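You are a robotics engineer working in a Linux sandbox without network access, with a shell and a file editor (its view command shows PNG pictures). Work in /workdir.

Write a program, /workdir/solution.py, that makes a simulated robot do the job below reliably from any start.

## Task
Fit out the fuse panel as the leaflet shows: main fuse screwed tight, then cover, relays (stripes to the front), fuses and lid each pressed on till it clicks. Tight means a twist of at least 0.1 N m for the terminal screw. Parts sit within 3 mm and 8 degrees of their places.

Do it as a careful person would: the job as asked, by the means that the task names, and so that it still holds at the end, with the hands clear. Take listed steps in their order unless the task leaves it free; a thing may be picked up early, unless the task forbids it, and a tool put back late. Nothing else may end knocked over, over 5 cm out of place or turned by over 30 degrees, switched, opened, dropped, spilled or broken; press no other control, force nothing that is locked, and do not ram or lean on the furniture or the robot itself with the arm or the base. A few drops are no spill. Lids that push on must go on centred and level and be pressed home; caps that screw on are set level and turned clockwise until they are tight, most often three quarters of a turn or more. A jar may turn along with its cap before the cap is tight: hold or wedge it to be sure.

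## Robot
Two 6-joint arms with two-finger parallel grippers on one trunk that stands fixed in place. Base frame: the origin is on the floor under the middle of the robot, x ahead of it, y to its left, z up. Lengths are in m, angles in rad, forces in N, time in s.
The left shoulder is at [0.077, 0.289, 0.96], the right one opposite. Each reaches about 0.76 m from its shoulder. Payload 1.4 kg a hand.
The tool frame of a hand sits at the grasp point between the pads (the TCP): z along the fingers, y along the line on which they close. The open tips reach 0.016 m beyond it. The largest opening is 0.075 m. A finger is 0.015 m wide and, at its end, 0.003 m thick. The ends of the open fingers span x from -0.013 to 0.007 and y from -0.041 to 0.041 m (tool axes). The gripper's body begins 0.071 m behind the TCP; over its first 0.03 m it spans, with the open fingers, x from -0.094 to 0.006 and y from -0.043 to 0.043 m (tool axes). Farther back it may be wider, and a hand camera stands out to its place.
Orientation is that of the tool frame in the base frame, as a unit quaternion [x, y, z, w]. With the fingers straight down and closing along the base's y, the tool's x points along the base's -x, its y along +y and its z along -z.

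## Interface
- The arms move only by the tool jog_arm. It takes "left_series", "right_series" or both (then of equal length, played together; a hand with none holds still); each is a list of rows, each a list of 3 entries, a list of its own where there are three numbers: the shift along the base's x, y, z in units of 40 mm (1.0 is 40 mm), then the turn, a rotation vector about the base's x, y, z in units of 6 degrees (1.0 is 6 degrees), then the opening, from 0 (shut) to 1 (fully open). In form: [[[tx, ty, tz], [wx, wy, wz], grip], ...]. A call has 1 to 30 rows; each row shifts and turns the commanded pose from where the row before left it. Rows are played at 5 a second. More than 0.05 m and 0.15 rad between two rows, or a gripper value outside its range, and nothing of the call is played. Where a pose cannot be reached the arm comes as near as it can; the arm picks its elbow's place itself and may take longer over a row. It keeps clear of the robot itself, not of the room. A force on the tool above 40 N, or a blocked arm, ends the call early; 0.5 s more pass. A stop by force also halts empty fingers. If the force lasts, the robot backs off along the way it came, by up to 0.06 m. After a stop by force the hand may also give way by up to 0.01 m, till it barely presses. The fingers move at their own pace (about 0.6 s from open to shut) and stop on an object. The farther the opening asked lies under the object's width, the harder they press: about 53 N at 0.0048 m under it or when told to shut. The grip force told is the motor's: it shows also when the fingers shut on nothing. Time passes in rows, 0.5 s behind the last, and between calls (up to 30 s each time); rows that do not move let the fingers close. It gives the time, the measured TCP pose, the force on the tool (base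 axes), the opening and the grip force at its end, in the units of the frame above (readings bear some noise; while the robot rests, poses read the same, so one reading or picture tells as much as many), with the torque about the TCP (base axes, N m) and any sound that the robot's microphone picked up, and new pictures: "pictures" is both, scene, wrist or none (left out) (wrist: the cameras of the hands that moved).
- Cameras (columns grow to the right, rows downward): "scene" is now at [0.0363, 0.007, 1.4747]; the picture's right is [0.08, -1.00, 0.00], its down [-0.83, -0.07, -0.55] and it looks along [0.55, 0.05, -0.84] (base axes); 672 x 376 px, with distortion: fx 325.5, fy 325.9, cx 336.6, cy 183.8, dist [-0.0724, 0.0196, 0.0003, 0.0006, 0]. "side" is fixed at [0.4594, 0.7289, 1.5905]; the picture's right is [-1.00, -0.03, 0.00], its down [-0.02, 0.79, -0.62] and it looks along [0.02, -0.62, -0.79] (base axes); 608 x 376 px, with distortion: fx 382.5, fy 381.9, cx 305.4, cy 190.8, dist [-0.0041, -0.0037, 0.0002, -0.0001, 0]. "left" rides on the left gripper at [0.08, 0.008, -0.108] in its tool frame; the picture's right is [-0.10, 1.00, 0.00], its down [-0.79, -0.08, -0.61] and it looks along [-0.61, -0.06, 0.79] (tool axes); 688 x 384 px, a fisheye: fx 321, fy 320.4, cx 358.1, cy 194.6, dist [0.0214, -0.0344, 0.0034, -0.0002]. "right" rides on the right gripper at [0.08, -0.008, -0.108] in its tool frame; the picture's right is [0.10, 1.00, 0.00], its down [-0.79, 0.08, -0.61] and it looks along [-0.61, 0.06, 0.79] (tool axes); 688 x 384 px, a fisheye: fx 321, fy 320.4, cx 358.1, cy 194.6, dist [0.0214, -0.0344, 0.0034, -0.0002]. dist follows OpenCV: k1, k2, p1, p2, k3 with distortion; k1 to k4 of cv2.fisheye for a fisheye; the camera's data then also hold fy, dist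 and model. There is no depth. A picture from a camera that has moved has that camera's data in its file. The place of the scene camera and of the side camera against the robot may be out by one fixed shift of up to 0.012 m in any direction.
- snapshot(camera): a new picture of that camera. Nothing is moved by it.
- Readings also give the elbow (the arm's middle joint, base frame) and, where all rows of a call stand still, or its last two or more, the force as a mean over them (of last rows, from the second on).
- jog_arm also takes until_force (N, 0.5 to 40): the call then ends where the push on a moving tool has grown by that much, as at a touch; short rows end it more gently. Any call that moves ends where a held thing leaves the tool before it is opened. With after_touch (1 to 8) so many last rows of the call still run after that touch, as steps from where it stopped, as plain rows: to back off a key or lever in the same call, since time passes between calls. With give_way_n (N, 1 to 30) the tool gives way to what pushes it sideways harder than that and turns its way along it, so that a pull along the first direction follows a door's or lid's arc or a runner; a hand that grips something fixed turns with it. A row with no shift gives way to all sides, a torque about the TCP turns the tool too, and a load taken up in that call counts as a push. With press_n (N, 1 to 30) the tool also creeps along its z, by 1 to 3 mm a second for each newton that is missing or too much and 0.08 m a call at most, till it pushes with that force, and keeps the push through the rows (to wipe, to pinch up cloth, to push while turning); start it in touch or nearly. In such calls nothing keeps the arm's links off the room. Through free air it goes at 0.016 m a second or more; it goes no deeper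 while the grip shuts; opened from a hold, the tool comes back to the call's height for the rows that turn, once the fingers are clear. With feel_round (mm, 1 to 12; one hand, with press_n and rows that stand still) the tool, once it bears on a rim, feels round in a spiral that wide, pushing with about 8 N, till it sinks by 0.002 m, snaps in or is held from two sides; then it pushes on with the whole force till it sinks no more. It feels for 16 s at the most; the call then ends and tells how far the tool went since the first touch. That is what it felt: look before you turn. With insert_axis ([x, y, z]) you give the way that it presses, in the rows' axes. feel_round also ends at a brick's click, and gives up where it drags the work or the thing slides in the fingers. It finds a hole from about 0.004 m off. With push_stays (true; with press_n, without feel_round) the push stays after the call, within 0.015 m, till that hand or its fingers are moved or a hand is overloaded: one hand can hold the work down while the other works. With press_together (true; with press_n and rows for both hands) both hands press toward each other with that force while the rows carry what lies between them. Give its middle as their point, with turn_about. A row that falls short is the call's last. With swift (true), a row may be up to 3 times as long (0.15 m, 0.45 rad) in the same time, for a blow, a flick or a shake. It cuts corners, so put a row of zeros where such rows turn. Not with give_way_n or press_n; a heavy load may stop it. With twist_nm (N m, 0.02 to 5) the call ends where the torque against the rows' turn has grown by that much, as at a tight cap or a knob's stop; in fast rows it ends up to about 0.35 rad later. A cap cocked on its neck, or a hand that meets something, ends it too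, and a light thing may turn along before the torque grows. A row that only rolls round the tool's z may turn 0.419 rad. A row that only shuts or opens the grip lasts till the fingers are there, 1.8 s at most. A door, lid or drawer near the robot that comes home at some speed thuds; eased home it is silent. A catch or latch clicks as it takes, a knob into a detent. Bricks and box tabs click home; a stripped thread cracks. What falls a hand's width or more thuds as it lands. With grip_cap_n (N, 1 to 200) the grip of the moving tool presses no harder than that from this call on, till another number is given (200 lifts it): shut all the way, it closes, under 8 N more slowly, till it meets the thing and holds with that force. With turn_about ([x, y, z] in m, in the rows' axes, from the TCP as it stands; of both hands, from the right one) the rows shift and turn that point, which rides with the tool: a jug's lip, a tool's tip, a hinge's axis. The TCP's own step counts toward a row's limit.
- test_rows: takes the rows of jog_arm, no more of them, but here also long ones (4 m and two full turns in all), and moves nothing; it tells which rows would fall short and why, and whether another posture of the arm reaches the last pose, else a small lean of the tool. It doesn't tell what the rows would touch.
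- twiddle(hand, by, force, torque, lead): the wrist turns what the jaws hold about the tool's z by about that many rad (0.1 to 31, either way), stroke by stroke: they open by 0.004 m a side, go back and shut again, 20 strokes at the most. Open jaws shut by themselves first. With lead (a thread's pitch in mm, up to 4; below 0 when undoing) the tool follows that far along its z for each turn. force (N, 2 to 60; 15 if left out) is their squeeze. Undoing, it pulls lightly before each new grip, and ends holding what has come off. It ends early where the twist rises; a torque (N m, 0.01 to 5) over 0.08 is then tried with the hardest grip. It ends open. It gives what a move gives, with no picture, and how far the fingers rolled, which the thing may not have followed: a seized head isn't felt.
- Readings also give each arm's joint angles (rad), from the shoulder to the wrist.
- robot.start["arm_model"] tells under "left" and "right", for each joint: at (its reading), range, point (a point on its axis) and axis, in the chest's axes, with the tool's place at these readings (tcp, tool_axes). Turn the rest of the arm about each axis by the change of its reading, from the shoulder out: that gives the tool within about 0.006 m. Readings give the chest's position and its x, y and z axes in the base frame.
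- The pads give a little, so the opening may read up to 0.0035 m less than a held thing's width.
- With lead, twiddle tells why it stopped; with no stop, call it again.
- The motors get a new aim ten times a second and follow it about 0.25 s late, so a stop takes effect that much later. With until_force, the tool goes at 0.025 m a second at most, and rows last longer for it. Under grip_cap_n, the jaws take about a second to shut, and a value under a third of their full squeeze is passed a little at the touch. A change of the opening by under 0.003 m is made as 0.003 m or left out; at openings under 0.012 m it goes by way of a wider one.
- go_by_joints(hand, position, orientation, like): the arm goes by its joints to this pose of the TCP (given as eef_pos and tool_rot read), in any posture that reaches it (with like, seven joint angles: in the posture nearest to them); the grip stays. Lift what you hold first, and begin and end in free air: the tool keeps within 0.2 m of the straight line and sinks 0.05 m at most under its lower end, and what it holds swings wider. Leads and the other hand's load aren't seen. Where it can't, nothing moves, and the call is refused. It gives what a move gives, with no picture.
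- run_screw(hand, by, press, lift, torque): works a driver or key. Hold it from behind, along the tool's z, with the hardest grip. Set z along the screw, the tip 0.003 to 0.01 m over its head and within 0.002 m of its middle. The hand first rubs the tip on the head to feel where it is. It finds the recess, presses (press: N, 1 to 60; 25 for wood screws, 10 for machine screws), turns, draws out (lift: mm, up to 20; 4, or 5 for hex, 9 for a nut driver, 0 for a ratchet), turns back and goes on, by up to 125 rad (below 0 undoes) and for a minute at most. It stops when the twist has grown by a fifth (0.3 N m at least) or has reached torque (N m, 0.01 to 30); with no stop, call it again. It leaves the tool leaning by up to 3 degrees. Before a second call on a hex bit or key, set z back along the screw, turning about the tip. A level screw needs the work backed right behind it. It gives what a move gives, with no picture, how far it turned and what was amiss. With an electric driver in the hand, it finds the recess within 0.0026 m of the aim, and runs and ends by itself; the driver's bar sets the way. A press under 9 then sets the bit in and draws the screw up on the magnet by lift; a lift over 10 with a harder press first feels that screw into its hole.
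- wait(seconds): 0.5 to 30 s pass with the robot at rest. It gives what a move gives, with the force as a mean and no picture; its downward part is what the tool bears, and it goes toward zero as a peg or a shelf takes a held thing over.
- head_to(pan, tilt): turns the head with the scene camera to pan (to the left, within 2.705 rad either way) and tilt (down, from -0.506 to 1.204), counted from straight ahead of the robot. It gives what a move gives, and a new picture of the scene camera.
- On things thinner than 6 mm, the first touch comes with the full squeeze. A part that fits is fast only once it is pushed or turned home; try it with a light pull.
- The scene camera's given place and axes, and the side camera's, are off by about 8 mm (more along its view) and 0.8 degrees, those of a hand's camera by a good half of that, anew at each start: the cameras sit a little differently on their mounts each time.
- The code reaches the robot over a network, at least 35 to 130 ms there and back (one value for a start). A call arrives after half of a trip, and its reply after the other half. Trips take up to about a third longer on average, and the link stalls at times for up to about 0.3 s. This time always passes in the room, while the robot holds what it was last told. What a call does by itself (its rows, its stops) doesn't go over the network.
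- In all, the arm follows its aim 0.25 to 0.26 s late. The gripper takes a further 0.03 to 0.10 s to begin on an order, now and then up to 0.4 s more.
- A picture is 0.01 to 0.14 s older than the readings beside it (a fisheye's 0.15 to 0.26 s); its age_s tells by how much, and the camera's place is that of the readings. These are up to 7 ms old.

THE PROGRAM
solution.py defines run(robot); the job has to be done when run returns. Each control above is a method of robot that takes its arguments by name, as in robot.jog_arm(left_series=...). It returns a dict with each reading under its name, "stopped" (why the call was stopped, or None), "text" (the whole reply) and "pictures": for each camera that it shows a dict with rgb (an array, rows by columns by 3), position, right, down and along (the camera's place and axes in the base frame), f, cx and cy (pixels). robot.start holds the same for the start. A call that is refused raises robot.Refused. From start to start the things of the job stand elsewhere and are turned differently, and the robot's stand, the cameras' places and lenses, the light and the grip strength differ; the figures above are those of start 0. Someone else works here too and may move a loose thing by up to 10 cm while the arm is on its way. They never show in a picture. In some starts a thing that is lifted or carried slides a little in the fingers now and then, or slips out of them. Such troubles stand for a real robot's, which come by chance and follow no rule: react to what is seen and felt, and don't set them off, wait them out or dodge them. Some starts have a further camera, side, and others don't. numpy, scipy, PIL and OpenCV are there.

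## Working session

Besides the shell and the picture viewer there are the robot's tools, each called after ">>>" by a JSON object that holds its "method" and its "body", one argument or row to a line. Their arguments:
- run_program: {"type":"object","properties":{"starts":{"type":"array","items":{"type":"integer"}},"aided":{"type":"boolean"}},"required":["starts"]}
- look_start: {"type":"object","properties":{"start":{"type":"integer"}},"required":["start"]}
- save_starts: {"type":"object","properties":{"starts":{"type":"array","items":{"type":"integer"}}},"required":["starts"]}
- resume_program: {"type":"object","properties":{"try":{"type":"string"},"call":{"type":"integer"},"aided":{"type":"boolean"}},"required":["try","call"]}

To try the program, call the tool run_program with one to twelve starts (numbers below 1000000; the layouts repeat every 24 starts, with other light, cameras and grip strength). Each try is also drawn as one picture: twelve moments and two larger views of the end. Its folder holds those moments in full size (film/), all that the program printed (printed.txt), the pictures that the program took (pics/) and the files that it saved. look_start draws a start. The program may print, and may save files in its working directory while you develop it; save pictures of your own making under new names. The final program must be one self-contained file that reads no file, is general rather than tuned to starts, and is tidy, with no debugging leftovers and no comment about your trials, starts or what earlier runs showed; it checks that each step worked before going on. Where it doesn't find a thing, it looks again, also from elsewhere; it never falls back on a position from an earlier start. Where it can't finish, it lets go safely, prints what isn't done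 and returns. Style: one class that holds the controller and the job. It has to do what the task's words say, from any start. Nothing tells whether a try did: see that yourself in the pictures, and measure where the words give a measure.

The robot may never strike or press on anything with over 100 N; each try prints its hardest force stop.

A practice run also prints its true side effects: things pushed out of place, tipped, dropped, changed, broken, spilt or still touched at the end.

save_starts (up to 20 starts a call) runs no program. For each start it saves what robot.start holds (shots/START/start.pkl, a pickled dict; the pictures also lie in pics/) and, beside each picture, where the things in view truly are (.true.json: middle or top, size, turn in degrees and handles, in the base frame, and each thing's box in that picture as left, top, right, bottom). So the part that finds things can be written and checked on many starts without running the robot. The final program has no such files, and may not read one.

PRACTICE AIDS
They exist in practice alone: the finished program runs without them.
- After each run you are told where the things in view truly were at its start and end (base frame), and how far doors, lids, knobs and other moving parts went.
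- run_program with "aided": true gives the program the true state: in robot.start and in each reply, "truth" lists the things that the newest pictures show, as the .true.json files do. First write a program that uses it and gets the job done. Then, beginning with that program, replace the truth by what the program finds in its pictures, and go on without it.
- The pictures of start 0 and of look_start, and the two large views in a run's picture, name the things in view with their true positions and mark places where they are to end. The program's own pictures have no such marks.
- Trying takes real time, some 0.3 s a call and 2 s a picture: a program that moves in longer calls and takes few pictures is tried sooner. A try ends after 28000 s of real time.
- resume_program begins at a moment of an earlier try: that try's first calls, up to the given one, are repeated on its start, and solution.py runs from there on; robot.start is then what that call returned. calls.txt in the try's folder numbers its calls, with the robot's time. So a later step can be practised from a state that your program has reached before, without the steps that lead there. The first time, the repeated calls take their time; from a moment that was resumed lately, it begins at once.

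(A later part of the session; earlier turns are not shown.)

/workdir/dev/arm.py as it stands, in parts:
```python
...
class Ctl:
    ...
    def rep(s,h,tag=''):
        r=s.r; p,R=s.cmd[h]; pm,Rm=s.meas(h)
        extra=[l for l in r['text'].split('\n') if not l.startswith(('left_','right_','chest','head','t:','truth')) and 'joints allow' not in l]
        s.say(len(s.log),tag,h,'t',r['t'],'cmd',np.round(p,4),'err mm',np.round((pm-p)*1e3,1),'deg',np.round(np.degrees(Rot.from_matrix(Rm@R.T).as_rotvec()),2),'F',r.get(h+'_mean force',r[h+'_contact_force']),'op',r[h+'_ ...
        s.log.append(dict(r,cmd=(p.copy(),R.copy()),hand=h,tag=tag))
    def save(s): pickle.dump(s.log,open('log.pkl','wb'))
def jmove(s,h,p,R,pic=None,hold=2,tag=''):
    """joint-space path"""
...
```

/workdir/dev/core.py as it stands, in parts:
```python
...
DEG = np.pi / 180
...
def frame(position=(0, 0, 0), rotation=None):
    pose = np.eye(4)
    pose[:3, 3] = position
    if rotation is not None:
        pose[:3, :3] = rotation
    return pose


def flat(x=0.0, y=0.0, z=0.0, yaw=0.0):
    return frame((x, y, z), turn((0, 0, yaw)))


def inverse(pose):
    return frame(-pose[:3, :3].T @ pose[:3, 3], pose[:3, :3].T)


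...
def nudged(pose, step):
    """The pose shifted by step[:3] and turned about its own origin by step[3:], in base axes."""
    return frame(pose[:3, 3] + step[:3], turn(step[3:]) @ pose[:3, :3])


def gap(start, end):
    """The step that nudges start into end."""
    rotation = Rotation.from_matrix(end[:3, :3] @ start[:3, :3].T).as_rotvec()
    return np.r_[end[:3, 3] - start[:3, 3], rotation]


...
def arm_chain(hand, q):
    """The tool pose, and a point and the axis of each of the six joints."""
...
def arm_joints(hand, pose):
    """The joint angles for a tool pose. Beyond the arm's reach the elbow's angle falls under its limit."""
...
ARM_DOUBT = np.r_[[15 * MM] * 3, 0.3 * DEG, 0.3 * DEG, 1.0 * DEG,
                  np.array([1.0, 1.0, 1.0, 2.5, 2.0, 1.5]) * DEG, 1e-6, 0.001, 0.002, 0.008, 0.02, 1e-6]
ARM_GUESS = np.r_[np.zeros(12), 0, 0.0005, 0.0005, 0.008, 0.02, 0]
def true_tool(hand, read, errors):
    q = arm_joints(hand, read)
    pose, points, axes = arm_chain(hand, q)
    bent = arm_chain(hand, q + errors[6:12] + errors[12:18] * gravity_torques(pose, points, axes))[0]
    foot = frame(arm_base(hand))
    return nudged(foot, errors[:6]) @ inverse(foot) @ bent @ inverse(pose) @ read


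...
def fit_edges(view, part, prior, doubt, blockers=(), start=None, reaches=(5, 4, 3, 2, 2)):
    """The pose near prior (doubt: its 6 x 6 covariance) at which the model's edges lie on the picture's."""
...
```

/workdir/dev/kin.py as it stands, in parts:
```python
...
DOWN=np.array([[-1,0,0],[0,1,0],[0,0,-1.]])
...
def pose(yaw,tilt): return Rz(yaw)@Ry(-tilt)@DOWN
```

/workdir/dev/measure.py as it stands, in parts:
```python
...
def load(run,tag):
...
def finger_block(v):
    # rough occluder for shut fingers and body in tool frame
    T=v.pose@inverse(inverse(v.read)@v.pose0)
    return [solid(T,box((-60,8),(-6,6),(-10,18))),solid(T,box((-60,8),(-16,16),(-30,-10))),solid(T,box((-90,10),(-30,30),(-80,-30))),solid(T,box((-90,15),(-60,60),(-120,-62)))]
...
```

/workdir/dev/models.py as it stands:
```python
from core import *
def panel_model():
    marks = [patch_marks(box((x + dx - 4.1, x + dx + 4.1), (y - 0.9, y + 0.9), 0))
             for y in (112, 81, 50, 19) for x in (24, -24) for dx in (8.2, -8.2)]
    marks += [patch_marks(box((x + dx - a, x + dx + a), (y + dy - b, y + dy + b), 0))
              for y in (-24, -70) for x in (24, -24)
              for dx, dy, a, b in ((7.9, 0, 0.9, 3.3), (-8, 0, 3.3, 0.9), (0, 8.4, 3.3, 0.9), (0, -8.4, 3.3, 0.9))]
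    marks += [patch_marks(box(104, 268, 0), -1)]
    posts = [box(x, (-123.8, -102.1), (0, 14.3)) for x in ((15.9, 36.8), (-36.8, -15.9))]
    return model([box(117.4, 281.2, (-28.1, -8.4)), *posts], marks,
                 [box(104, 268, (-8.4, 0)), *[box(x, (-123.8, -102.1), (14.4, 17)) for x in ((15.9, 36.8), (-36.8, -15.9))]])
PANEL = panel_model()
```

View /workdir/tmp/b.png

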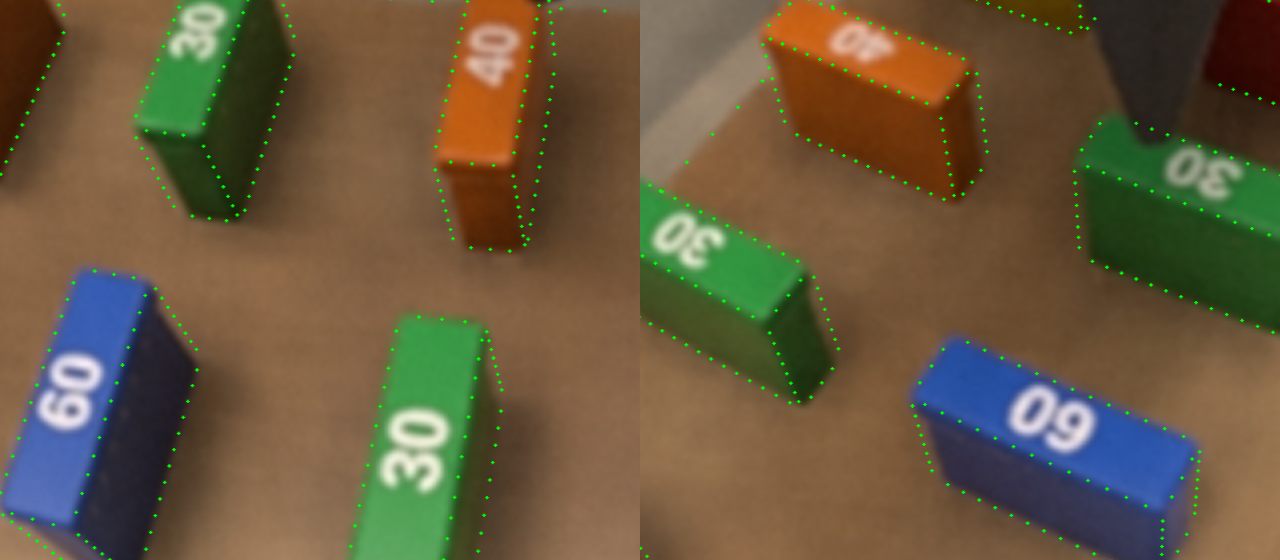

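View /workdir/tmp/a.png

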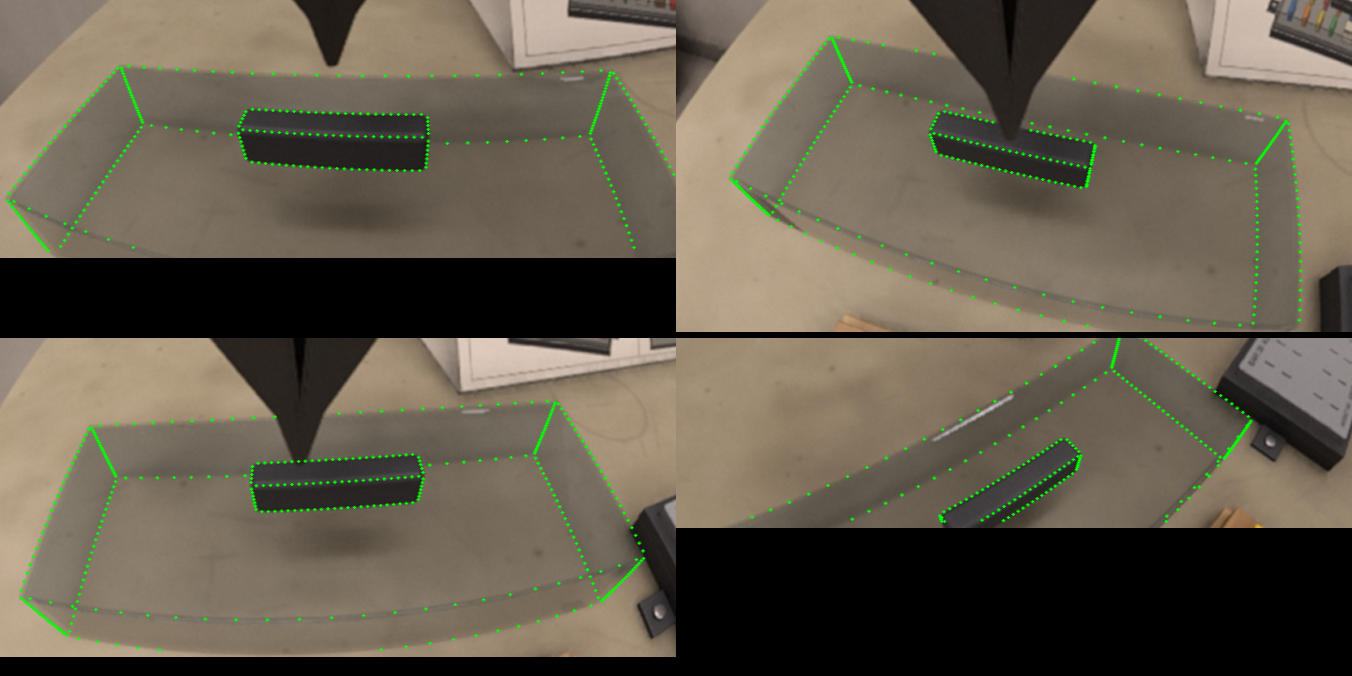

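```bash
cd /workdir; cat > tmp/t12.py <<'E'
import sys; sys.path.insert(0,'/workdir/dev')
from measure import *
for run in('006_start16','006_start10','006_start1'):
  L=pickle.load(open(f'runs/{run}/log.pkl','rb'))
  for h in('right','left'):
    prev=None; R=[]
    for r in L:
        if r['hand']!=h: continue
        qc=arm_joints(h,frame(*r['cmd'])); qm=arm_joints(h,frame(r[h+'_eef_pos'],Rotation.from_quat(r[h+'_tool_rot']).as_matrix()))
        if prev is not None and r['tag']=='cal': R.append(np.r_[np.sign(qc-prev),(qc-qm)*1e3])
        prev=qc
    R=np.array(R)
    print(run,h,'pos',np.array([R[R[:,j]>0,6+j].mean() for j in range(6)]).round(1),'neg',np.array([R[R[:,j]<0,6+j].mean() for j in range(6)]).round(1),'sd',np.array([R[R[:,j]>0,6+j].std() for j in range(6)]).round(1))
print(L[10]['text'])
E
python tmp/t12.py
```

```text
006_start16 right pos [-0.2  4.1 -0.8  5.1  0.9  2.7] neg [ 1.1 -2.4 -7.4 -0.  -4.3 -3.4] sd [1.1 5.9 5.4 7.1 1.9 2.6]
006_start16 left pos [ 0.4  4.6 -1.6  5.1  1.3  2.9] neg [-0.5 -0.9 -4.7 -0.  -5.  -3.2] sd [1.5 4.9 6.7 7.4 2.7 2.7]
006_start10 right pos [-0.2  7.6 -3.4 12.   3.8  2.2] neg [ -0.6  -1.4 -17.    0.4  -3.3  -3.8] sd [1.5 6.4 8.4 8.5 2.4 2.4]
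006_start10 left pos [0.5 1.1 1.9 1.8 2.4 1.9] neg [ 0.5 -3.2 -1.9 -1.8 -1.9 -3.8] sd [0.8 3.7 4.4 4.9 1.9 2.3]
006_start1 right pos [ 0.4  3.1 -1.6 10.2  0.8  4.1] neg [-0.6  0.9 -8.1  3.  -2.3 -2.9] sd [ 1.8  6.8 13.4  4.8  2.6  2.1]
006_start1 left pos [-0.2  0.7  1.3  6.4  2.3  3.9] neg [ 0.2 -3.2 -3.4  1.9 -3.  -0.7] sd [1.5 5.5 9.1 8.4 2.9 2.4]
t: 20.8
left_eef_pos: [0.2704, 0.4493, 0.9713]
left_tool_rot: [-0.003, 1.0, 0.001, -0.003]
left_contact_force: [0.8, 0.3, -0.1]
left_mean force: [0.46, 0.05, 0.0]
left_ft_torque: [0.01, 0.01, -0.01]
left_opening: 0.0751
left_finger_force: 0.0
left_joint angles: [-0.529, 0.091, 0.0, 1.765, 1.288, 1.576, -0.524]
left_elbow: [0.0982, 0.322, 1.223]
right_eef_pos: [0.5839, 0.0175, 0.821]
right_tool_rot: [-0.436, 0.833, 0.158, 0.303]
right_contact_force: [-0.4, 0.0, 1.2]
right_mean force: [-1.69, -0.85, 0.35]
right_ft_torque: [0.0, 0.02, 0.01]
right_opening: 0.0
right_finger_force: 38.7
right_joint angles: [0.49, 1.093, 0.0, 0.899, 0.51, 1.276, -0.375]
right_elbow: [0.284, -0.1799, 1.0809]
right joints allow a turn about the tool's z of: [2.443, -1.571]
chest position: [0.0001, -0.0, 0.96]
chest axes: [[1.0, 0.0, 0.0], [0.0, 1.0, 0.0], [0.0, 0.0, 1.0]]
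head pan, tilt: [0.0, 0.949]
```

```bash
cd /workdir; cat > tmp/t13.py <<'E'
import sys; sys.path.insert(0,'/workdir/dev')
from measure import *
u=np.r_[[1e3]*3,[1/DEG]*3]
for run in('006_start16','006_start10','006_start1'):
  for h in('right','left'):
    V=[v for v in load(run,'cal') if v.hand==h]
    F=[arm_chain(h,np.delete(v.r[h+'_joint angles'],2))[0] for v in V]
    m1=[inverse(v.read)@v.pose for v in V]; m2=[inverse(f)@v.pose for v,f in zip(V,F)]
    a=np.array([gap(m1[0],m) for m in m1])*u; b=np.array([gap(m1[0],m) for m in m2])*u
    c=np.array([gap(f,v.read) for v,f in zip(V,F)])*u
    print(run,h,'cam-read',a.std(0),'cam-fk',b.std(0),'read-fk',c.mean(0),c.std(0))
    M=nudged(m1[0],a.mean(0)/u); print('    ',M[:3,3]*1e3,(Rotation.from_matrix(M[:3,:3]).as_rotvec()*1e3).round(1))
E
python tmp/t13.py
```

```text
006_start16 right cam-read [0.44 0.24 0.22 0.06 0.05 0.05] cam-fk [0.58 0.29 0.24 0.06 0.04 0.04] read-fk [ 0.18 -0.03  0.08 -0.04 -0.01 -0.01] [0.22 0.36 0.36 0.05 0.07 0.06]
     [  79.83   -7.14 -107.53] [-534.  -485.  1416.5]
006_start16 left cam-read [0.41 0.32 0.14 0.05 0.04 0.04] cam-fk [0.48 0.31 0.22 0.05 0.06 0.06] read-fk [ 0.14 -0.03  0.09  0.   -0.02 -0.02] [0.3  0.35 0.37 0.07 0.06 0.07]
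     [  80.24    7.91 -105.95] [-496.6 -548.  1602.8]
006_start10 right cam-read [0.3  0.39 0.2  0.06 0.05 0.04] cam-fk [0.47 0.39 0.21 0.04 0.06 0.04] read-fk [ 0.21  0.07  0.19  0.04  0.01 -0.  ] [0.25 0.29 0.39 0.05 0.06 0.04]
     [  81.21   -8.51 -105.87] [-533.6 -482.1 1415.2]
006_start10 left cam-read [0.46 0.17 0.33 0.06 0.05 0.05] cam-fk [0.5  0.25 0.32 0.06 0.05 0.07] read-fk [0.17 0.06 0.04 0.   0.01 0.02] [0.34 0.32 0.31 0.06 0.06 0.06]
     [  80.75    7.35 -105.88] [-495.8 -545.7 1601.1]
006_start1 right cam-read [0.3  0.27 0.29 0.06 0.04 0.04] cam-fk [0.4  0.27 0.29 0.04 0.05 0.04] read-fk [ 0.19  0.02  0.26  0.01 -0.02 -0.04] [0.23 0.38 0.43 0.07 0.06 0.08]
     [  80.34   -7.28 -107.93] [-534.  -483.3 1415.2]
006_start1 left cam-read [0.26 0.16 0.2  0.04 0.05 0.05] cam-fk [0.29 0.27 0.3  0.04 0.06 0.04] read-fk [ 0.1  -0.02  0.12  0.    0.02  0.03] [0.28 0.36 0.46 0.06 0.08 0.05]
     [  81.      8.29 -106.15] [-496.4 -547.5 1601.8]
```

```bash
cd /workdir; cat > tmp/t14.py <<'E'
import sys; sys.path.insert(0,'/workdir/dev')
from measure import *
from models import *
from scipy.optimize import least_squares
u=np.r_[[1e3]*3,[1/DEG]*3]
res=pickle.load(open('tmp/panelposes.pkl','rb'))
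for run,C in(('006_start16',(0.46,0.02)),('006_start10',(0.515,0.05))):
  V=load(run,'cal'); A=flat(*C,0.768)
  for h in('right','left'):
    O=[]
    for i,CP in res[run]:
        v=V[i]
        if v.hand!=h or i%22==0: continue
        v.blockers=finger_block(v); f=fit_edges(v,PANEL,v.pose@CP,np.diag([5e-3]*3+[.03]*3)**2,reaches=(3,2,2,2))
        qc=arm_joints(h,frame(*v.r['cmd'])); v.lag=qc-arm_joints(h,v.read); v.dirn=np.sign(qc-arm_joints(h,frame(*V[i-1].r['cmd'])))
        O.append((v,inverse(v.pose)@f.pose))
    m=[inverse(v.read)@v.pose for v,_ in O]; M=nudged(m[0],np.mean([gap(m[0],x) for x in m],0))
    for name in('read','pic','pic+dir','pic+lag','pic+lag+dir'):
        R=[v.read if name=='read' else v.pose@inverse(M) for v,_ in O]
        def err(x):
            E=[]
            for r,(v,CP) in zip(R,O):
                e=x[:18].copy()
                if 'dir' in name: e[6:12]+=x[24:30]*v.dirn
                if 'lag' in name: e[6:12]+=x[30:36]*v.lag
                T=true_tool(h,r,e); S=T@nudged(M,x[18:24])@CP
                E.append(gap(T,A@inverse(S)@T))
            return np.array(E)*u
        SG=np.r_[ARM_DOUBT,[4e-3]*3,[.01]*3,[0.003]*6,[0.5]*6]; G=np.r_[ARM_GUESS,np.zeros(18)]
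        x=least_squares(lambda x:np.r_[(err(x)/np.r_[[.5]*3,[.15]*3]).ravel(),(x-G)/SG],G,x_scale=SG).x
        print(run,h,name,len(O),np.sqrt((err(x)**2).mean(0)),'dir',x[24:30]*1e3,'lag',x[30:])
E
python tmp/t14.py
```

```text
006_start16 right read 21 [0.74 0.78 0.27 0.08 0.2  0.14] dir [0. 0. 0. 0. 0. 0.] lag [0. 0. 0. 0. 0. 0.]
006_start16 right pic 21 [0.76 0.79 0.29 0.07 0.19 0.13] dir [0. 0. 0. 0. 0. 0.] lag [0. 0. 0. 0. 0. 0.]
006_start16 right pic+dir 21 [0.58 0.57 0.26 0.11 0.17 0.11] dir [-1.79 -0.53 -0.34 -0.54 -2.33 -0.81] lag [0. 0. 0. 0. 0. 0.]
006_start16 right pic+lag 21 [0.71 0.67 0.2  0.08 0.18 0.12] dir [-0. -0. -0.  0.  0.  0.] lag [ 0.44 -0.2  -0.13 -0.02 -0.39 -0.16]
006_start16 right pic+lag+dir 21 [0.59 0.52 0.21 0.11 0.17 0.11] dir [-1.64 -0.18 -0.29 -0.46 -1.41 -0.56] lag [ 0.05 -0.15 -0.08  0.02 -0.34 -0.07]
006_start16 left read 16 [1.63 6.84 0.38 0.17 0.19 0.2 ] dir [0. 0. 0. 0. 0. 0.] lag [0. 0. 0. 0. 0. 0.]
006_start16 left pic 16 [1.62 6.8  0.38 0.16 0.2  0.18] dir [0. 0. 0. 0. 0. 0.] lag [0. 0. 0. 0. 0. 0.]
006_start16 left pic+dir 16 [1.66 6.45 0.5  0.35 0.29 0.23] dir [ 0.91 -0.04 -0.01  2.16  6.53 -2.88] lag [0. 0. 0. 0. 0. 0.]
006_start16 left pic+lag 16 [1.7  6.59 0.52 0.21 0.22 0.22] dir [ 0.  0. -0.  0. -0. -0.] lag [ 1.39  0.34  0.27 -0.03  1.03  0.01]
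006_start16 left pic+lag+dir 16 [1.72 6.3  0.52 0.36 0.26 0.24] dir [ 0.4  -0.78 -0.91  2.79  8.86 -4.12] lag [ 0.93  0.2   0.01 -0.47 -0.74  0.6 ]
006_start10 right read 18 [0.62 0.89 0.44 0.07 0.2  0.12] dir [0. 0. 0. 0. 0. 0.] lag [0. 0. 0. 0. 0. 0.]
006_start10 right pic 18 [0.65 0.91 0.49 0.08 0.21 0.14] dir [0. 0. 0. 0. 0. 0.] lag [0. 0. 0. 0. 0. 0.]
006_start10 right pic+dir 18 [0.52 0.7  0.41 0.09 0.2  0.12] dir [-1.35 -0.64  0.19  0.27 -0.52 -0.01] lag [0. 0. 0. 0. 0. 0.]
006_start10 right pic+lag 18 [0.63 0.85 0.46 0.08 0.21 0.13] dir [-0. -0. -0. -0.  0. -0.] lag [-0.55 -0.1  -0.11 -0.1  -0.09 -0.  ]
006_start10 right pic+lag+dir 18 [0.45 0.59 0.38 0.11 0.19 0.1 ] dir [-1.35 -0.77  0.34  0.46  1.24  0.36] lag [-0.58  0.06  0.02 -0.   -0.59 -0.18]
006_start10 left read 19 [0.59 0.8  0.33 0.15 0.28 0.12] dir [0. 0. 0. 0. 0. 0.] lag [0. 0. 0. 0. 0. 0.]
006_start10 left pic 19 [0.61 0.8  0.31 0.14 0.27 0.11] dir [0. 0. 0. 0. 0. 0.] lag [0. 0. 0. 0. 0. 0.]
006_start10 left pic+dir 19 [0.56 0.7  0.3  0.14 0.27 0.08] dir [-0.8  -0.19  0.   -0.93 -1.45 -1.24] lag [0. 0. 0. 0. 0. 0.]
006_start10 left pic+lag 19 [0.57 0.75 0.27 0.15 0.27 0.09] dir [ 0. -0.  0.  0. -0. -0.] lag [-0.2  -0.14 -0.16 -0.24 -0.29 -0.26]
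006_start10 left pic+lag+dir 19 [0.54 0.68 0.27 0.15 0.27 0.08] dir [-0.81  0.05  0.01 -0.56 -1.14 -1.14] lag [ 0.   -0.11 -0.12 -0.2  -0.17 -0.06]
```

```bash
cd /workdir; cat > solution.py <<'E'
import sys; sys.path.insert(0,'/workdir/dev')
from arm import *
def run(robot):
    c=Ctl(robot)
    park={'left':([0.25,0.47,0.97],DOWN),'right':([0.25,-0.47,0.97],DOWN)}
    try:
        for h in park: c.jmove(h,*park[h],pic='wrist',tag='fing')
        r=robot.head_to(pan=0.0,tilt=0.95); c.r=r; c.rep('left','scene')
    finally: c.save()
E
```

```text
(no output)
```

>>> {"method": "run_program", "body": {
  "starts": [0,1,2,3,4,5,6,7,8,9,10,11],
  "aided": true
}}

```text
start 0: the program ran to its end; ended at 8 s after 3 calls; force stops 0; side effects: none; picture: runs/008_start0/film.png
truly, at the start (base frame, m): main fuse middle [0.646, -0.123, 0.763], turned -85.0 degrees; green fuse middle [0.484, 0.302, 0.771], turned -99.0 degrees; yellow fuse middle [0.442, 0.345, 0.771], turned -99.0 degrees; red fuse middle [0.426, 0.238, 0.771], turned -99.0 degrees; orange fuse middle [0.479, 0.266, 0.771], turned -99.0 degrees; blue fuse middle [0.437, 0.309, 0.771], turned -99.0 degrees; orange fuse middle [0.49, 0.337, 0.771], turned -99.0 degrees; yellow fuse middle [0.473, 0.231, 0.771], turned -99.0 degrees; green fuse middle [0.431, 0.274, 0.771], turned -99.0 degrees; blue relay middle [0.489, -0.167, 0.773], turned -165.0 degrees; white relay middle [0.423, -0.122, 0.773], turned -75.0 degrees; white relay middle [0.474, -0.109, 0.773], turned -75.0 degrees; brown relay middle [0.439, -0.18, 0.773], turned 15.0 degrees; terminal cover middle [0.518, -0.334, 0.755], turned -84.0 degrees; fuse panel lid middle [0.642, 0.361, 0.772], turned -87.0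 degrees; fuse holder middle [0.458, 0.288, 0.753], turned -99.0 degrees
truly, at the end (base frame, m): main fuse middle [0.646, -0.123, 0.763], turned -85.0 degrees; green fuse middle [0.484, 0.302, 0.771], turned -99.0 degrees; yellow fuse middle [0.442, 0.345, 0.771], turned -99.0 degrees; red fuse middle [0.426, 0.238, 0.771], turned -99.0 degrees; orange fuse middle [0.479, 0.266, 0.771], turned -99.0 degrees; blue fuse middle [0.437, 0.309, 0.771], turned -99.0 degrees; orange fuse middle [0.49, 0.337, 0.771], turned -99.0 degrees; yellow fuse middle [0.473, 0.231, 0.771], turned -99.0 degrees; green fuse middle [0.431, 0.274, 0.771], turned -99.0 degrees; blue relay middle [0.489, -0.167, 0.773], turned -165.0 degrees; white relay middle [0.423, -0.122, 0.773], turned -75.0 degrees; white relay middle [0.474, -0.109, 0.773], turned -75.0 degrees; brown relay middle [0.439, -0.18, 0.773], turned 15.0 degrees; terminal cover middle [0.518, -0.334, 0.755], turned -84.0 degrees; fuse panel lid middle [0.642, 0.361, 0.772], turned -87.0 degrees; fuse holder middle [0.458, 0.288, 0.753], turned -99.0 degrees

start 1: the program ran to its end; ended at 4 s after 3 calls; force stops 0; side effects: none; picture: runs/008_start1/film.png
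truly, at the start (base frame, m): main fuse middle [0.762, -0.164, 0.763], turned -107.0 degrees; green fuse middle [0.527, 0.325, 0.771], turned -108.0 degrees; yellow fuse middle [0.493, 0.375, 0.771], turned -108.0 degrees; red fuse middle [0.459, 0.272, 0.771], turned -108.0 degrees; orange fuse middle [0.516, 0.291, 0.771], turned -108.0 degrees; blue fuse middle [0.482, 0.341, 0.771], turned -108.0 degrees; orange fuse middle [0.539, 0.359, 0.771], turned -108.0 degrees; yellow fuse middle [0.504, 0.257, 0.771], turned -108.0 degrees; green fuse middle [0.47, 0.306, 0.771], turned -108.0 degrees; blue relay middle [0.536, -0.233, 0.773], turned -144.0 degrees; white relay middle [0.459, -0.215, 0.773], turned -54.0 degrees; white relay middle [0.501, -0.184, 0.773], turned -54.0 degrees; brown relay middle [0.494, -0.264, 0.773], turned 36.0 degrees; terminal screw middle [0.724, -0.213, 0.76], turned -107.0 degrees; terminal screw middle [0.766, -0.226, 0.76], turned -107.0 degrees; terminal cover middle [0.678, -0.324, 0.755], turned -112.0 degrees
truly, at the end (base frame, m): main fuse middle [0.762, -0.164, 0.763], turned -107.0 degrees; green fuse middle [0.527, 0.325, 0.771], turned -108.0 degrees; yellow fuse middle [0.493, 0.375, 0.771], turned -108.0 degrees; red fuse middle [0.459, 0.272, 0.771], turned -108.0 degrees; orange fuse middle [0.516, 0.291, 0.771], turned -108.0 degrees; blue fuse middle [0.482, 0.341, 0.771], turned -108.0 degrees; orange fuse middle [0.539, 0.359, 0.771], turned -108.0 degrees; yellow fuse middle [0.504, 0.257, 0.771], turned -108.0 degrees; green fuse middle [0.47, 0.306, 0.771], turned -108.0 degrees; blue relay middle [0.536, -0.233, 0.773], turned -144.0 degrees; white relay middle [0.459, -0.215, 0.773], turned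 -54.0 degrees; white relay middle [0.501, -0.184, 0.773], turned -54.0 degrees; brown relay middle [0.494, -0.264, 0.773], turned 36.0 degrees; terminal screw middle [0.724, -0.213, 0.76], turned -107.0 degrees; terminal screw middle [0.766, -0.226, 0.76], turned -107.0 degrees; terminal cover middle [0.678, -0.324, 0.755], turned -112.0 degrees

start 2: the program ran to its end; ended at 8 s after 3 calls; force stops 0; side effects: none; picture: runs/008_start2/film.png
truly, at the start (base frame, m): main fuse middle [0.614, -0.195, 0.763], turned -66.0 degrees; green fuse middle [0.43, 0.252, 0.771], turned -101.0 degrees; yellow fuse middle [0.39, 0.296, 0.771], turned -101.0 degrees; red fuse middle [0.368, 0.191, 0.771], turned -101.0 degrees; orange fuse middle [0.422, 0.216, 0.771], turned -101.0 degrees; blue fuse middle [0.383, 0.261, 0.771], turned -101.0 degrees; orange fuse middle [0.437, 0.287, 0.771], turned -101.0 degrees; yellow fuse middle [0.415, 0.181, 0.771], turned -101.0 degrees; green fuse middle [0.375, 0.226, 0.771], turned -101.0 degrees; blue relay middle [0.419, -0.294, 0.773], turned 165.0 degrees; white relay middle [0.384, -0.223, 0.773], turned -105.0 degrees; white relay middle [0.434, -0.236, 0.773], turned -105.0 degrees; brown relay middle [0.369, -0.281, 0.773], turned -15.0 degrees; terminal cover middle [0.72, -0.342, 0.755], turned -77.0 degrees; fuse panel lid middle [0.617, 0.357, 0.772], turned -83.0 degrees; relay holder middle [0.402, -0.259, 0.753], turned -105.0 degrees
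truly, at the end (base frame, m): main fuse middle [0.614, -0.195, 0.763], turned -66.0 degrees; green fuse middle [0.43, 0.252, 0.771], turned -101.0 degrees; yellow fuse middle [0.39, 0.296, 0.771], turned -101.0 degrees; red fuse middle [0.368, 0.191, 0.771], turned -101.0 degrees; orange fuse middle [0.422, 0.216, 0.771], turned -101.0 degrees; blue fuse middle [0.383, 0.261, 0.771], turned -101.0 degrees; orange fuse middle [0.437, 0.287, 0.771], turned -101.0 degrees; yellow fuse middle [0.415, 0.181, 0.771], turned -101.0 degrees; green fuse middle [0.375, 0.226, 0.771], turned -101.0 degrees; blue relay middle [0.419, -0.294, 0.773], turned 165.0 degrees; white relay middle [0.384, -0.223, 0.773], turned -105.0 degrees; white relay middle [0.434, -0.236, 0.773], turned -105.0 degrees; brown relay middle [0.369, -0.281, 0.773], turned -15.0 degrees; terminal cover middle [0.72, -0.342, 0.755], turned -77.0 degrees; fuse panel lid middle [0.617, 0.357, 0.772], turned -83.0 degrees; stubby screwdriver middle [0.371, -0.386, 0.794], turned -126.0 degrees

start 3: the program ran to its end; ended at 6 s after 3 calls; force stops 0; side effects: none; picture: runs/008_start3/film.png
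truly, at the start (base frame, m): main fuse middle [0.572, -0.172, 0.761], turned -133.0 degrees; green fuse middle [0.446, 0.337, 0.771], turned -103.0 degrees; yellow fuse middle [0.407, 0.383, 0.771], turned -103.0 degrees; red fuse middle [0.383, 0.278, 0.771], turned -103.0 degrees; orange fuse middle [0.438, 0.302, 0.771], turned -103.0 degrees; blue fuse middle [0.399, 0.348, 0.771], turned -103.0 degrees; orange fuse middle [0.454, 0.373, 0.771], turned -103.0 degrees; yellow fuse middle [0.43, 0.267, 0.771], turned -103.0 degrees; green fuse middle [0.391, 0.313, 0.771], turned -103.0 degrees; blue relay middle [0.42, -0.234, 0.773], turned -168.0 degrees; white relay middle [0.356, -0.186, 0.773], turned -78.0 degrees; white relay middle [0.407, -0.175, 0.773], turned -78.0 degrees; brown relay middle [0.369, -0.245, 0.773], turned 12.0 degrees; terminal cover middle [0.64, -0.38, 0.755], turned -180.0 degrees; fuse panel lid middle [0.587, 0.348, 0.772], turned -96.0 degrees; stubby screwdriver middle [0.493, -0.362, 0.794], turned -71.0 degrees
truly, at the end (base frame, m): main fuse middle [0.572, -0.172, 0.761], turned -133.0 degrees; green fuse middle [0.446, 0.337, 0.771], turned -103.0 degrees; yellow fuse middle [0.407, 0.383, 0.771], turned -103.0 degrees; red fuse middle [0.383, 0.278, 0.771], turned -103.0 degrees; orange fuse middle [0.438, 0.302, 0.771], turned -103.0 degrees; blue fuse middle [0.399, 0.348, 0.771], turned -103.0 degrees; orange fuse middle [0.454, 0.373, 0.771], turned -103.0 degrees; yellow fuse middle [0.43, 0.267, 0.771], turned -103.0 degrees; green fuse middle [0.391, 0.313, 0.771], turned -103.0 degrees; blue relay middle [0.42, -0.234, 0.773], turned -168.0 degrees; white relay middle [0.356, -0.186, 0.773], turned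 -78.0 degrees; white relay middle [0.407, -0.175, 0.773], turned -78.0 degrees; brown relay middle [0.369, -0.245, 0.773], turned 12.0 degrees; terminal cover middle [0.64, -0.38, 0.755], turned -180.0 degrees; fuse panel lid middle [0.587, 0.348, 0.772], turned -96.0 degrees; fuse holder middle [0.419, 0.325, 0.753], turned -103.0 degrees

start 4: the program ran to its end; ended at 6 s after 3 calls; force stops 0; side effects: none; picture: runs/008_start4/film.png
truly, at the start (base frame, m): main fuse middle [0.676, -0.053, 0.763], turned -95.0 degrees; green fuse middle [0.475, 0.275, 0.771], turned -90.0 degrees; yellow fuse middle [0.426, 0.311, 0.771], turned -90.0 degrees; red fuse middle [0.427, 0.203, 0.771], turned -90.0 degrees; orange fuse middle [0.475, 0.239, 0.771], turned -90.0 degrees; blue fuse middle [0.427, 0.275, 0.771], turned -90.0 degrees; orange fuse middle [0.474, 0.311, 0.771], turned -90.0 degrees; yellow fuse middle [0.475, 0.203, 0.771], turned -90.0 degrees; green fuse middle [0.427, 0.239, 0.771], turned -90.0 degrees; blue relay middle [0.509, -0.198, 0.773], turned -179.0 degrees; white relay middle [0.455, -0.138, 0.773], turned -89.0 degrees; white relay middle [0.507, -0.138, 0.773], turned -89.0 degrees; brown relay middle [0.457, -0.198, 0.773], turned 1.0 degrees; terminal cover middle [0.656, -0.198, 0.755], turned -112.0 degrees; fuse panel lid middle [0.648, 0.348, 0.772], turned -82.0 degrees; stubby screwdriver middle [0.424, -0.319, 0.794], turned -105.0 degrees
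truly, at the end (base frame, m): main fuse middle [0.676, -0.053, 0.763], turned -95.0 degrees; green fuse middle [0.475, 0.275, 0.771], turned -90.0 degrees; yellow fuse middle [0.426, 0.311, 0.771], turned -90.0 degrees; red fuse middle [0.427, 0.203, 0.771], turned -90.0 degrees; orange fuse middle [0.475, 0.239, 0.771], turned -90.0 degrees; blue fuse middle [0.427, 0.275, 0.771], turned -90.0 degrees; orange fuse middle [0.474, 0.311, 0.771], turned -90.0 degrees; yellow fuse middle [0.475, 0.203, 0.771], turned -90.0 degrees; green fuse middle [0.427, 0.239, 0.771], turned -90.0 degrees; blue relay middle [0.509, -0.198, 0.773], turned -179.0 degrees; white relay middle [0.455, -0.138, 0.773], turned -89.0 degrees; white relay middle [0.507, -0.138, 0.773], turned -89.0 degrees; brown relay middle [0.457, -0.198, 0.773], turned 1.0 degrees; terminal cover middle [0.656, -0.198, 0.755], turned -112.0 degrees; fuse panel lid middle [0.648, 0.348, 0.772], turned -82.0 degrees; stubby screwdriver middle [0.424, -0.319, 0.794], turned -105.0 degrees

start 5: the program ran to its end; ended at 7 s after 3 calls; force stops 0; side effects: none; picture: runs/008_start5/film.png
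truly, at the start (base frame, m): main fuse middle [0.627, -0.238, 0.763], turned -62.0 degrees; green fuse middle [0.515, 0.283, 0.771], turned -85.0 degrees; yellow fuse middle [0.464, 0.315, 0.771], turned -85.0 degrees; red fuse middle [0.474, 0.207, 0.771], turned -85.0 degrees; orange fuse middle [0.519, 0.247, 0.771], turned -85.0 degrees; blue fuse middle [0.468, 0.279, 0.771], turned -85.0 degrees; orange fuse middle [0.512, 0.319, 0.771], turned -85.0 degrees; yellow fuse middle [0.522, 0.211, 0.771], turned -85.0 degrees; green fuse middle [0.471, 0.243, 0.771], turned -85.0 degrees; blue relay middle [0.497, -0.332, 0.773], turned 165.0 degrees; white relay middle [0.462, -0.261, 0.773], turned -105.0 degrees; white relay middle [0.513, -0.274, 0.773], turned -105.0 degrees; brown relay middle [0.446, -0.318, 0.773], turned -15.0 degrees; terminal cover middle [0.756, -0.38, 0.755], turned -97.0 degrees; fuse panel lid middle [0.657, 0.276, 0.772], turned -104.0 degrees; relay holder middle [0.48, -0.296, 0.753], turned -105.0 degrees
truly, at the end (base frame, m): main fuse middle [0.627, -0.238, 0.763], turned -62.0 degrees; green fuse middle [0.515, 0.283, 0.771], turned -85.0 degrees; yellow fuse middle [0.464, 0.315, 0.771], turned -85.0 degrees; red fuse middle [0.474, 0.207, 0.771], turned -85.0 degrees; orange fuse middle [0.519, 0.247, 0.771], turned -85.0 degrees; blue fuse middle [0.468, 0.279, 0.771], turned -85.0 degrees; orange fuse middle [0.512, 0.319, 0.771], turned -85.0 degrees; yellow fuse middle [0.522, 0.211, 0.771], turned -85.0 degrees; green fuse middle [0.471, 0.243, 0.771], turned -85.0 degrees; blue relay middle [0.497, -0.332, 0.773], turned 165.0 degrees; white relay middle [0.462, -0.261, 0.773], turned -105.0 degrees; white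 relay middle [0.513, -0.274, 0.773], turned -105.0 degrees; brown relay middle [0.446, -0.318, 0.773], turned -15.0 degrees; terminal cover middle [0.756, -0.38, 0.755], turned -97.0 degrees; fuse panel lid middle [0.657, 0.276, 0.772], turned -104.0 degrees; stubby screwdriver middle [0.502, -0.435, 0.794], turned -60.0 degrees

start 6: the program ran to its end; ended at 6 s after 3 calls; force stops 0; side effects: none; picture: runs/008_start6/film.png
truly, at the start (base frame, m): main fuse middle [0.638, -0.205, 0.763], turned -121.0 degrees; green fuse middle [0.417, 0.275, 0.771], turned -105.0 degrees; yellow fuse middle [0.38, 0.323, 0.771], turned -105.0 degrees; red fuse middle [0.352, 0.218, 0.771], turned -105.0 degrees; orange fuse middle [0.407, 0.241, 0.771], turned -105.0 degrees; blue fuse middle [0.37, 0.288, 0.771], turned -105.0 degrees; orange fuse middle [0.426, 0.31, 0.771], turned -105.0 degrees; yellow fuse middle [0.398, 0.206, 0.771], turned -105.0 degrees; green fuse middle [0.361, 0.253, 0.771], turned -105.0 degrees; blue relay middle [0.444, -0.253, 0.773], turned 161.0 degrees; white relay middle [0.415, -0.179, 0.773], turned -109.0 degrees; white relay middle [0.464, -0.196, 0.773], turned -109.0 degrees; brown relay middle [0.395, -0.235, 0.773], turned -19.0 degrees; terminal screw middle [0.589, -0.243, 0.76], turned -121.0 degrees; terminal screw middle [0.627, -0.266, 0.76], turned -121.0 degrees; terminal cover middle [0.638, -0.348, 0.755], turned -94.0 degrees
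truly, at the end (base frame, m): main fuse middle [0.638, -0.205, 0.763], turned -121.0 degrees; green fuse middle [0.417, 0.275, 0.771], turned -105.0 degrees; yellow fuse middle [0.38, 0.323, 0.771], turned -105.0 degrees; red fuse middle [0.352, 0.218, 0.771], turned -105.0 degrees; orange fuse middle [0.407, 0.241, 0.771], turned -105.0 degrees; blue fuse middle [0.37, 0.288, 0.771], turned -105.0 degrees; orange fuse middle [0.426, 0.31, 0.771], turned -105.0 degrees; yellow fuse middle [0.398, 0.206, 0.771], turned -105.0 degrees; green fuse middle [0.361, 0.253, 0.771], turned -105.0 degrees; blue relay middle [0.444, -0.253, 0.773], turned 161.0 degrees; white relay middle [0.415, -0.179, 0.773], turned -109.0 degrees; white relay middle [0.464, -0.196, 0.773], turned -109.0 degrees; brown relay middle [0.395, -0.235, 0.773], turned -19.0 degrees; terminal screw middle [0.589, -0.243, 0.76], turned -121.0 degrees; terminal screw middle [0.627, -0.266, 0.76], turned -121.0 degrees; terminal cover middle [0.638, -0.348, 0.755], turned -94.0 degrees

start 7: the program ran to its end; ended at 6 s after 3 calls; force stops 0; side effects: none; picture: runs/008_start7/film.png
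truly, at the start (base frame, m): main fuse middle [0.686, -0.18, 0.763], turned -115.0 degrees; green fuse middle [0.475, 0.288, 0.771], turned -103.0 degrees; yellow fuse middle [0.436, 0.334, 0.771], turned -103.0 degrees; red fuse middle [0.413, 0.228, 0.771], turned -103.0 degrees; orange fuse middle [0.467, 0.253, 0.771], turned -103.0 degrees; blue fuse middle [0.428, 0.299, 0.771], turned -103.0 degrees; orange fuse middle [0.483, 0.323, 0.771], turned -103.0 degrees; yellow fuse middle [0.459, 0.218, 0.771], turned -103.0 degrees; green fuse middle [0.42, 0.264, 0.771], turned -103.0 degrees; blue relay middle [0.47, -0.269, 0.773], turned 153.0 degrees; white relay middle [0.451, -0.192, 0.773], turned -117.0 degrees; white relay middle [0.497, -0.215, 0.773], turned -117.0 degrees; brown relay middle [0.424, -0.245, 0.773], turned -27.0 degrees; terminal cover middle [0.732, -0.329, 0.755], turned -112.0 degrees; fuse panel lid middle [0.65, 0.319, 0.772], turned -108.0 degrees; relay holder middle [0.46, -0.23, 0.753], turned -117.0 degrees
truly, at the end (base frame, m): main fuse middle [0.686, -0.18, 0.763], turned -115.0 degrees; green fuse middle [0.475, 0.288, 0.771], turned -103.0 degrees; yellow fuse middle [0.436, 0.334, 0.771], turned -103.0 degrees; red fuse middle [0.413, 0.228, 0.771], turned -103.0 degrees; orange fuse middle [0.467, 0.253, 0.771], turned -103.0 degrees; blue fuse middle [0.428, 0.299, 0.771], turned -103.0 degrees; orange fuse middle [0.483, 0.323, 0.771], turned -103.0 degrees; yellow fuse middle [0.459, 0.218, 0.771], turned -103.0 degrees; green fuse middle [0.42, 0.264, 0.771], turned -103.0 degrees; blue relay middle [0.47, -0.269, 0.773], turned 153.0 degrees; white relay middle [0.451, -0.192, 0.773], turned -117.0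 degrees; white relay middle [0.497, -0.215, 0.773], turned -117.0 degrees; brown relay middle [0.424, -0.245, 0.773], turned -27.0 degrees; terminal cover middle [0.732, -0.329, 0.755], turned -112.0 degrees; fuse panel lid middle [0.65, 0.319, 0.772], turned -108.0 degrees; stubby screwdriver middle [0.522, -0.407, 0.794], turned -87.0 degrees

start 8: the program ran to its end; ended at 8 s after 3 calls; force stops 0; side effects: none; picture: runs/008_start8/film.png
truly, at the start (base frame, m): main fuse middle [0.532, -0.176, 0.763], turned -105.0 degrees; green fuse middle [0.378, 0.296, 0.771], turned -87.0 degrees; yellow fuse middle [0.328, 0.329, 0.771], turned -87.0 degrees; red fuse middle [0.334, 0.221, 0.771], turned -87.0 degrees; orange fuse middle [0.38, 0.26, 0.771], turned -87.0 degrees; blue fuse middle [0.33, 0.293, 0.771], turned -87.0 degrees; orange fuse middle [0.376, 0.332, 0.771], turned -87.0 degrees; yellow fuse middle [0.382, 0.224, 0.771], turned -87.0 degrees; green fuse middle [0.332, 0.257, 0.771], turned -87.0 degrees; blue relay middle [0.385, -0.249, 0.773], turned -168.0 degrees; white relay middle [0.321, -0.201, 0.773], turned -78.0 degrees; white relay middle [0.372, -0.19, 0.773], turned -78.0 degrees; brown relay middle [0.334, -0.26, 0.773], turned 12.0 degrees; terminal screw middle [0.495, -0.226, 0.76], turned -105.0 degrees; terminal cover middle [0.431, -0.353, 0.755], turned -115.0 degrees; fuse panel lid middle [0.545, 0.321, 0.772], turned -80.0 degrees
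truly, at the end (base frame, m): main fuse middle [0.532, -0.176, 0.763], turned -105.0 degrees; green fuse middle [0.378, 0.296, 0.771], turned -87.0 degrees; yellow fuse middle [0.328, 0.329, 0.771], turned -87.0 degrees; red fuse middle [0.334, 0.221, 0.771], turned -87.0 degrees; orange fuse middle [0.38, 0.26, 0.771], turned -87.0 degrees; blue fuse middle [0.33, 0.293, 0.771], turned -87.0 degrees; orange fuse middle [0.376, 0.332, 0.771], turned -87.0 degrees; yellow fuse middle [0.382, 0.224, 0.771], turned -87.0 degrees; green fuse middle [0.332, 0.257, 0.771], turned -87.0 degrees; blue relay middle [0.385, -0.249, 0.773], turned -168.0 degrees; white relay middle [0.321, -0.201, 0.773], turned -78.0 degrees; white relay middle [0.372, -0.19, 0.773], turned -78.0 degrees; brown relay middle [0.334, -0.26, 0.773], turned 12.0 degrees; terminal screw middle [0.495, -0.226, 0.76], turned -105.0 degrees; terminal screw middle [0.538, -0.238, 0.76], turned -105.0 degrees; terminal cover middle [0.431, -0.353, 0.755], turned -115.0 degrees

start 9: the program ran to its end; ended at 6 s after 3 calls; force stops 0; side effects: none; picture: runs/008_start9/film.png
truly, at the start (base frame, m): main fuse middle [0.627, -0.115, 0.763], turned -93.0 degrees; green fuse middle [0.478, 0.337, 0.771], turned -97.0 degrees; yellow fuse middle [0.435, 0.379, 0.771], turned -97.0 degrees; red fuse middle [0.421, 0.272, 0.771], turned -97.0 degrees; orange fuse middle [0.473, 0.302, 0.771], turned -97.0 degrees; blue fuse middle [0.43, 0.343, 0.771], turned -97.0 degrees; orange fuse middle [0.482, 0.373, 0.771], turned -97.0 degrees; yellow fuse middle [0.469, 0.266, 0.771], turned -97.0 degrees; green fuse middle [0.426, 0.308, 0.771], turned -97.0 degrees;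 blue relay middle [0.47, -0.197, 0.773], turned 178.0 degrees; white relay middle [0.419, -0.135, 0.773], turned -92.0 degrees; white relay middle [0.471, -0.137, 0.773], turned -92.0 degrees; brown relay middle [0.418, -0.195, 0.773], turned -2.0 degrees; terminal screw middle [0.602, -0.172, 0.76], turned -93.0 degrees; terminal screw middle [0.646, -0.174, 0.76], turned -93.0 degrees; terminal cover middle [0.718, -0.249, 0.755], turned -101.0 degrees
truly, at the end (base frame, m): main fuse middle [0.627, -0.115, 0.763], turned -93.0 degrees; green fuse middle [0.478, 0.337, 0.771], turned -97.0 degrees; yellow fuse middle [0.435, 0.379, 0.771], turned -97.0 degrees; red fuse middle [0.421, 0.272, 0.771], turned -97.0 degrees; orange fuse middle [0.473, 0.302, 0.771], turned -97.0 degrees; blue fuse middle [0.43, 0.343, 0.771], turned -97.0 degrees; orange fuse middle [0.482, 0.373, 0.771], turned -97.0 degrees; yellow fuse middle [0.469, 0.266, 0.771], turned -97.0 degrees; green fuse middle [0.426, 0.308, 0.771], turned -97.0 degrees; blue relay middle [0.47, -0.197, 0.773], turned 178.0 degrees; white relay middle [0.419, -0.135, 0.773], turned -92.0 degrees; white relay middle [0.471, -0.137, 0.773], turned -92.0 degrees; brown relay middle [0.418, -0.195, 0.773], turned -2.0 degrees; terminal screw middle [0.602, -0.172, 0.76], turned -93.0 degrees; terminal screw middle [0.646, -0.174, 0.76], turned -93.0 degrees; terminal cover middle [0.718, -0.249, 0.755], turned -101.0 degrees

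start 10: the program ran to its end; ended at 8 s after 3 calls; force stops 0; side effects: none; picture: runs/008_start10/film.png
truly, at the start (base frame, m): main fuse middle [0.595, -0.134, 0.763], turned -98.0 degrees; green fuse middle [0.427, 0.388, 0.771], turned -79.0 degrees; yellow fuse middle [0.373, 0.414, 0.771], turned -79.0 degrees; red fuse middle [0.394, 0.308, 0.771], turned -79.0 degrees; orange fuse middle [0.434, 0.353, 0.771], turned -79.0 degrees; blue fuse middle [0.38, 0.379, 0.771], turned -79.0 degrees; orange fuse middle [0.42, 0.424, 0.771], turned -79.0 degrees; yellow fuse middle [0.441, 0.318, 0.771], turned -79.0 degrees; green fuse middle [0.387, 0.344, 0.771], turned -79.0 degrees; blue relay middle [0.45, -0.227, 0.773], turned 171.0 degrees; white relay middle [0.408, -0.159, 0.773], turned -99.0 degrees; white relay middle [0.46, -0.168, 0.773], turned -99.0 degrees; brown relay middle [0.399, -0.219, 0.773], turned -9.0 degrees; terminal cover middle [0.614, -0.292, 0.755], turned 32.0 degrees; fuse panel lid middle [0.565, 0.381, 0.772], turned -96.0 degrees; relay holder middle [0.429, -0.193, 0.753], turned -99.0 degrees
truly, at the end (base frame, m): main fuse middle [0.595, -0.134, 0.763], turned -98.0 degrees; green fuse middle [0.427, 0.388, 0.771], turned -79.0 degrees; yellow fuse middle [0.373, 0.414, 0.771], turned -79.0 degrees; red fuse middle [0.394, 0.308, 0.771], turned -79.0 degrees; orange fuse middle [0.434, 0.353, 0.771], turned -79.0 degrees; blue fuse middle [0.38, 0.379, 0.771], turned -79.0 degrees; orange fuse middle [0.42, 0.424, 0.771], turned -79.0 degrees; yellow fuse middle [0.441, 0.318, 0.771], turned -79.0 degrees; green fuse middle [0.387, 0.344, 0.771], turned -79.0 degrees; blue relay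 middle [0.45, -0.227, 0.773], turned 171.0 degrees; white relay middle [0.408, -0.159, 0.773], turned -99.0 degrees; white relay middle [0.46, -0.168, 0.773], turned -99.0 degrees; brown relay middle [0.399, -0.219, 0.773], turned -9.0 degrees; terminal cover middle [0.614, -0.292, 0.755], turned 32.0 degrees; fuse panel lid middle [0.565, 0.381, 0.772], turned -96.0 degrees; fuse holder middle [0.407, 0.366, 0.753], turned -79.0 degrees

start 11: the program ran to its end; ended at 8 s after 3 calls; force stops 0; side effects: none; picture: runs/008_start11/film.png
truly, at the start (base frame, m): main fuse middle [0.601, -0.205, 0.763], turned -84.0 degrees; green fuse middle [0.437, 0.346, 0.771], turned -71.0 degrees; yellow fuse middle [0.38, 0.364, 0.771], turned -71.0 degrees; red fuse middle [0.414, 0.262, 0.771], turned -71.0 degrees; orange fuse middle [0.448, 0.312, 0.771], turned -71.0 degrees; blue fuse middle [0.391, 0.33, 0.771], turned -71.0 degrees; orange fuse middle [0.425, 0.38, 0.771], turned -71.0 degrees; yellow fuse middle [0.46, 0.277, 0.771], turned -71.0 degrees; green fuse middle [0.403, 0.296, 0.771], turned -71.0 degrees; blue relay middle [0.431, -0.234, 0.773], turned 164.0 degrees; white relay middle [0.397, -0.162, 0.773], turned -106.0 degrees; white relay middle [0.447, -0.176, 0.773], turned -106.0 degrees; brown relay middle [0.381, -0.219, 0.773], turned -16.0 degrees; terminal screw middle [0.585, -0.265, 0.76], turned -84.0 degrees; terminal screw middle [0.629, -0.26, 0.76], turned -84.0 degrees; terminal cover middle [0.655, -0.328, 0.755], turned -82.0 degrees
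truly, at the end (base frame, m): main fuse middle [0.601, -0.205, 0.763], turned -84.0 degrees; green fuse middle [0.437, 0.346, 0.771], turned -71.0 degrees; yellow fuse middle [0.38, 0.364, 0.771], turned -71.0 degrees; red fuse middle [0.414, 0.262, 0.771], turned -71.0 degrees; orange fuse middle [0.448, 0.312, 0.771], turned -71.0 degrees; blue fuse middle [0.391, 0.33, 0.771], turned -71.0 degrees; orange fuse middle [0.425, 0.38, 0.771], turned -71.0 degrees; yellow fuse middle [0.46, 0.277, 0.771], turned -71.0 degrees; green fuse middle [0.403, 0.296, 0.771], turned -71.0 degrees; blue relay middle [0.431, -0.234, 0.773], turned 164.0 degrees; white relay middle [0.397, -0.162, 0.773], turned -106.0 degrees; white relay middle [0.447, -0.176, 0.773], turned -106.0 degrees; brown relay middle [0.381, -0.219, 0.773], turned -16.0 degrees; terminal screw middle [0.585, -0.265, 0.76], turned -84.0 degrees; terminal screw middle [0.629, -0.26, 0.76], turned -84.0 degrees; terminal cover middle [0.655, -0.328, 0.755], turned -82.0 degrees
```

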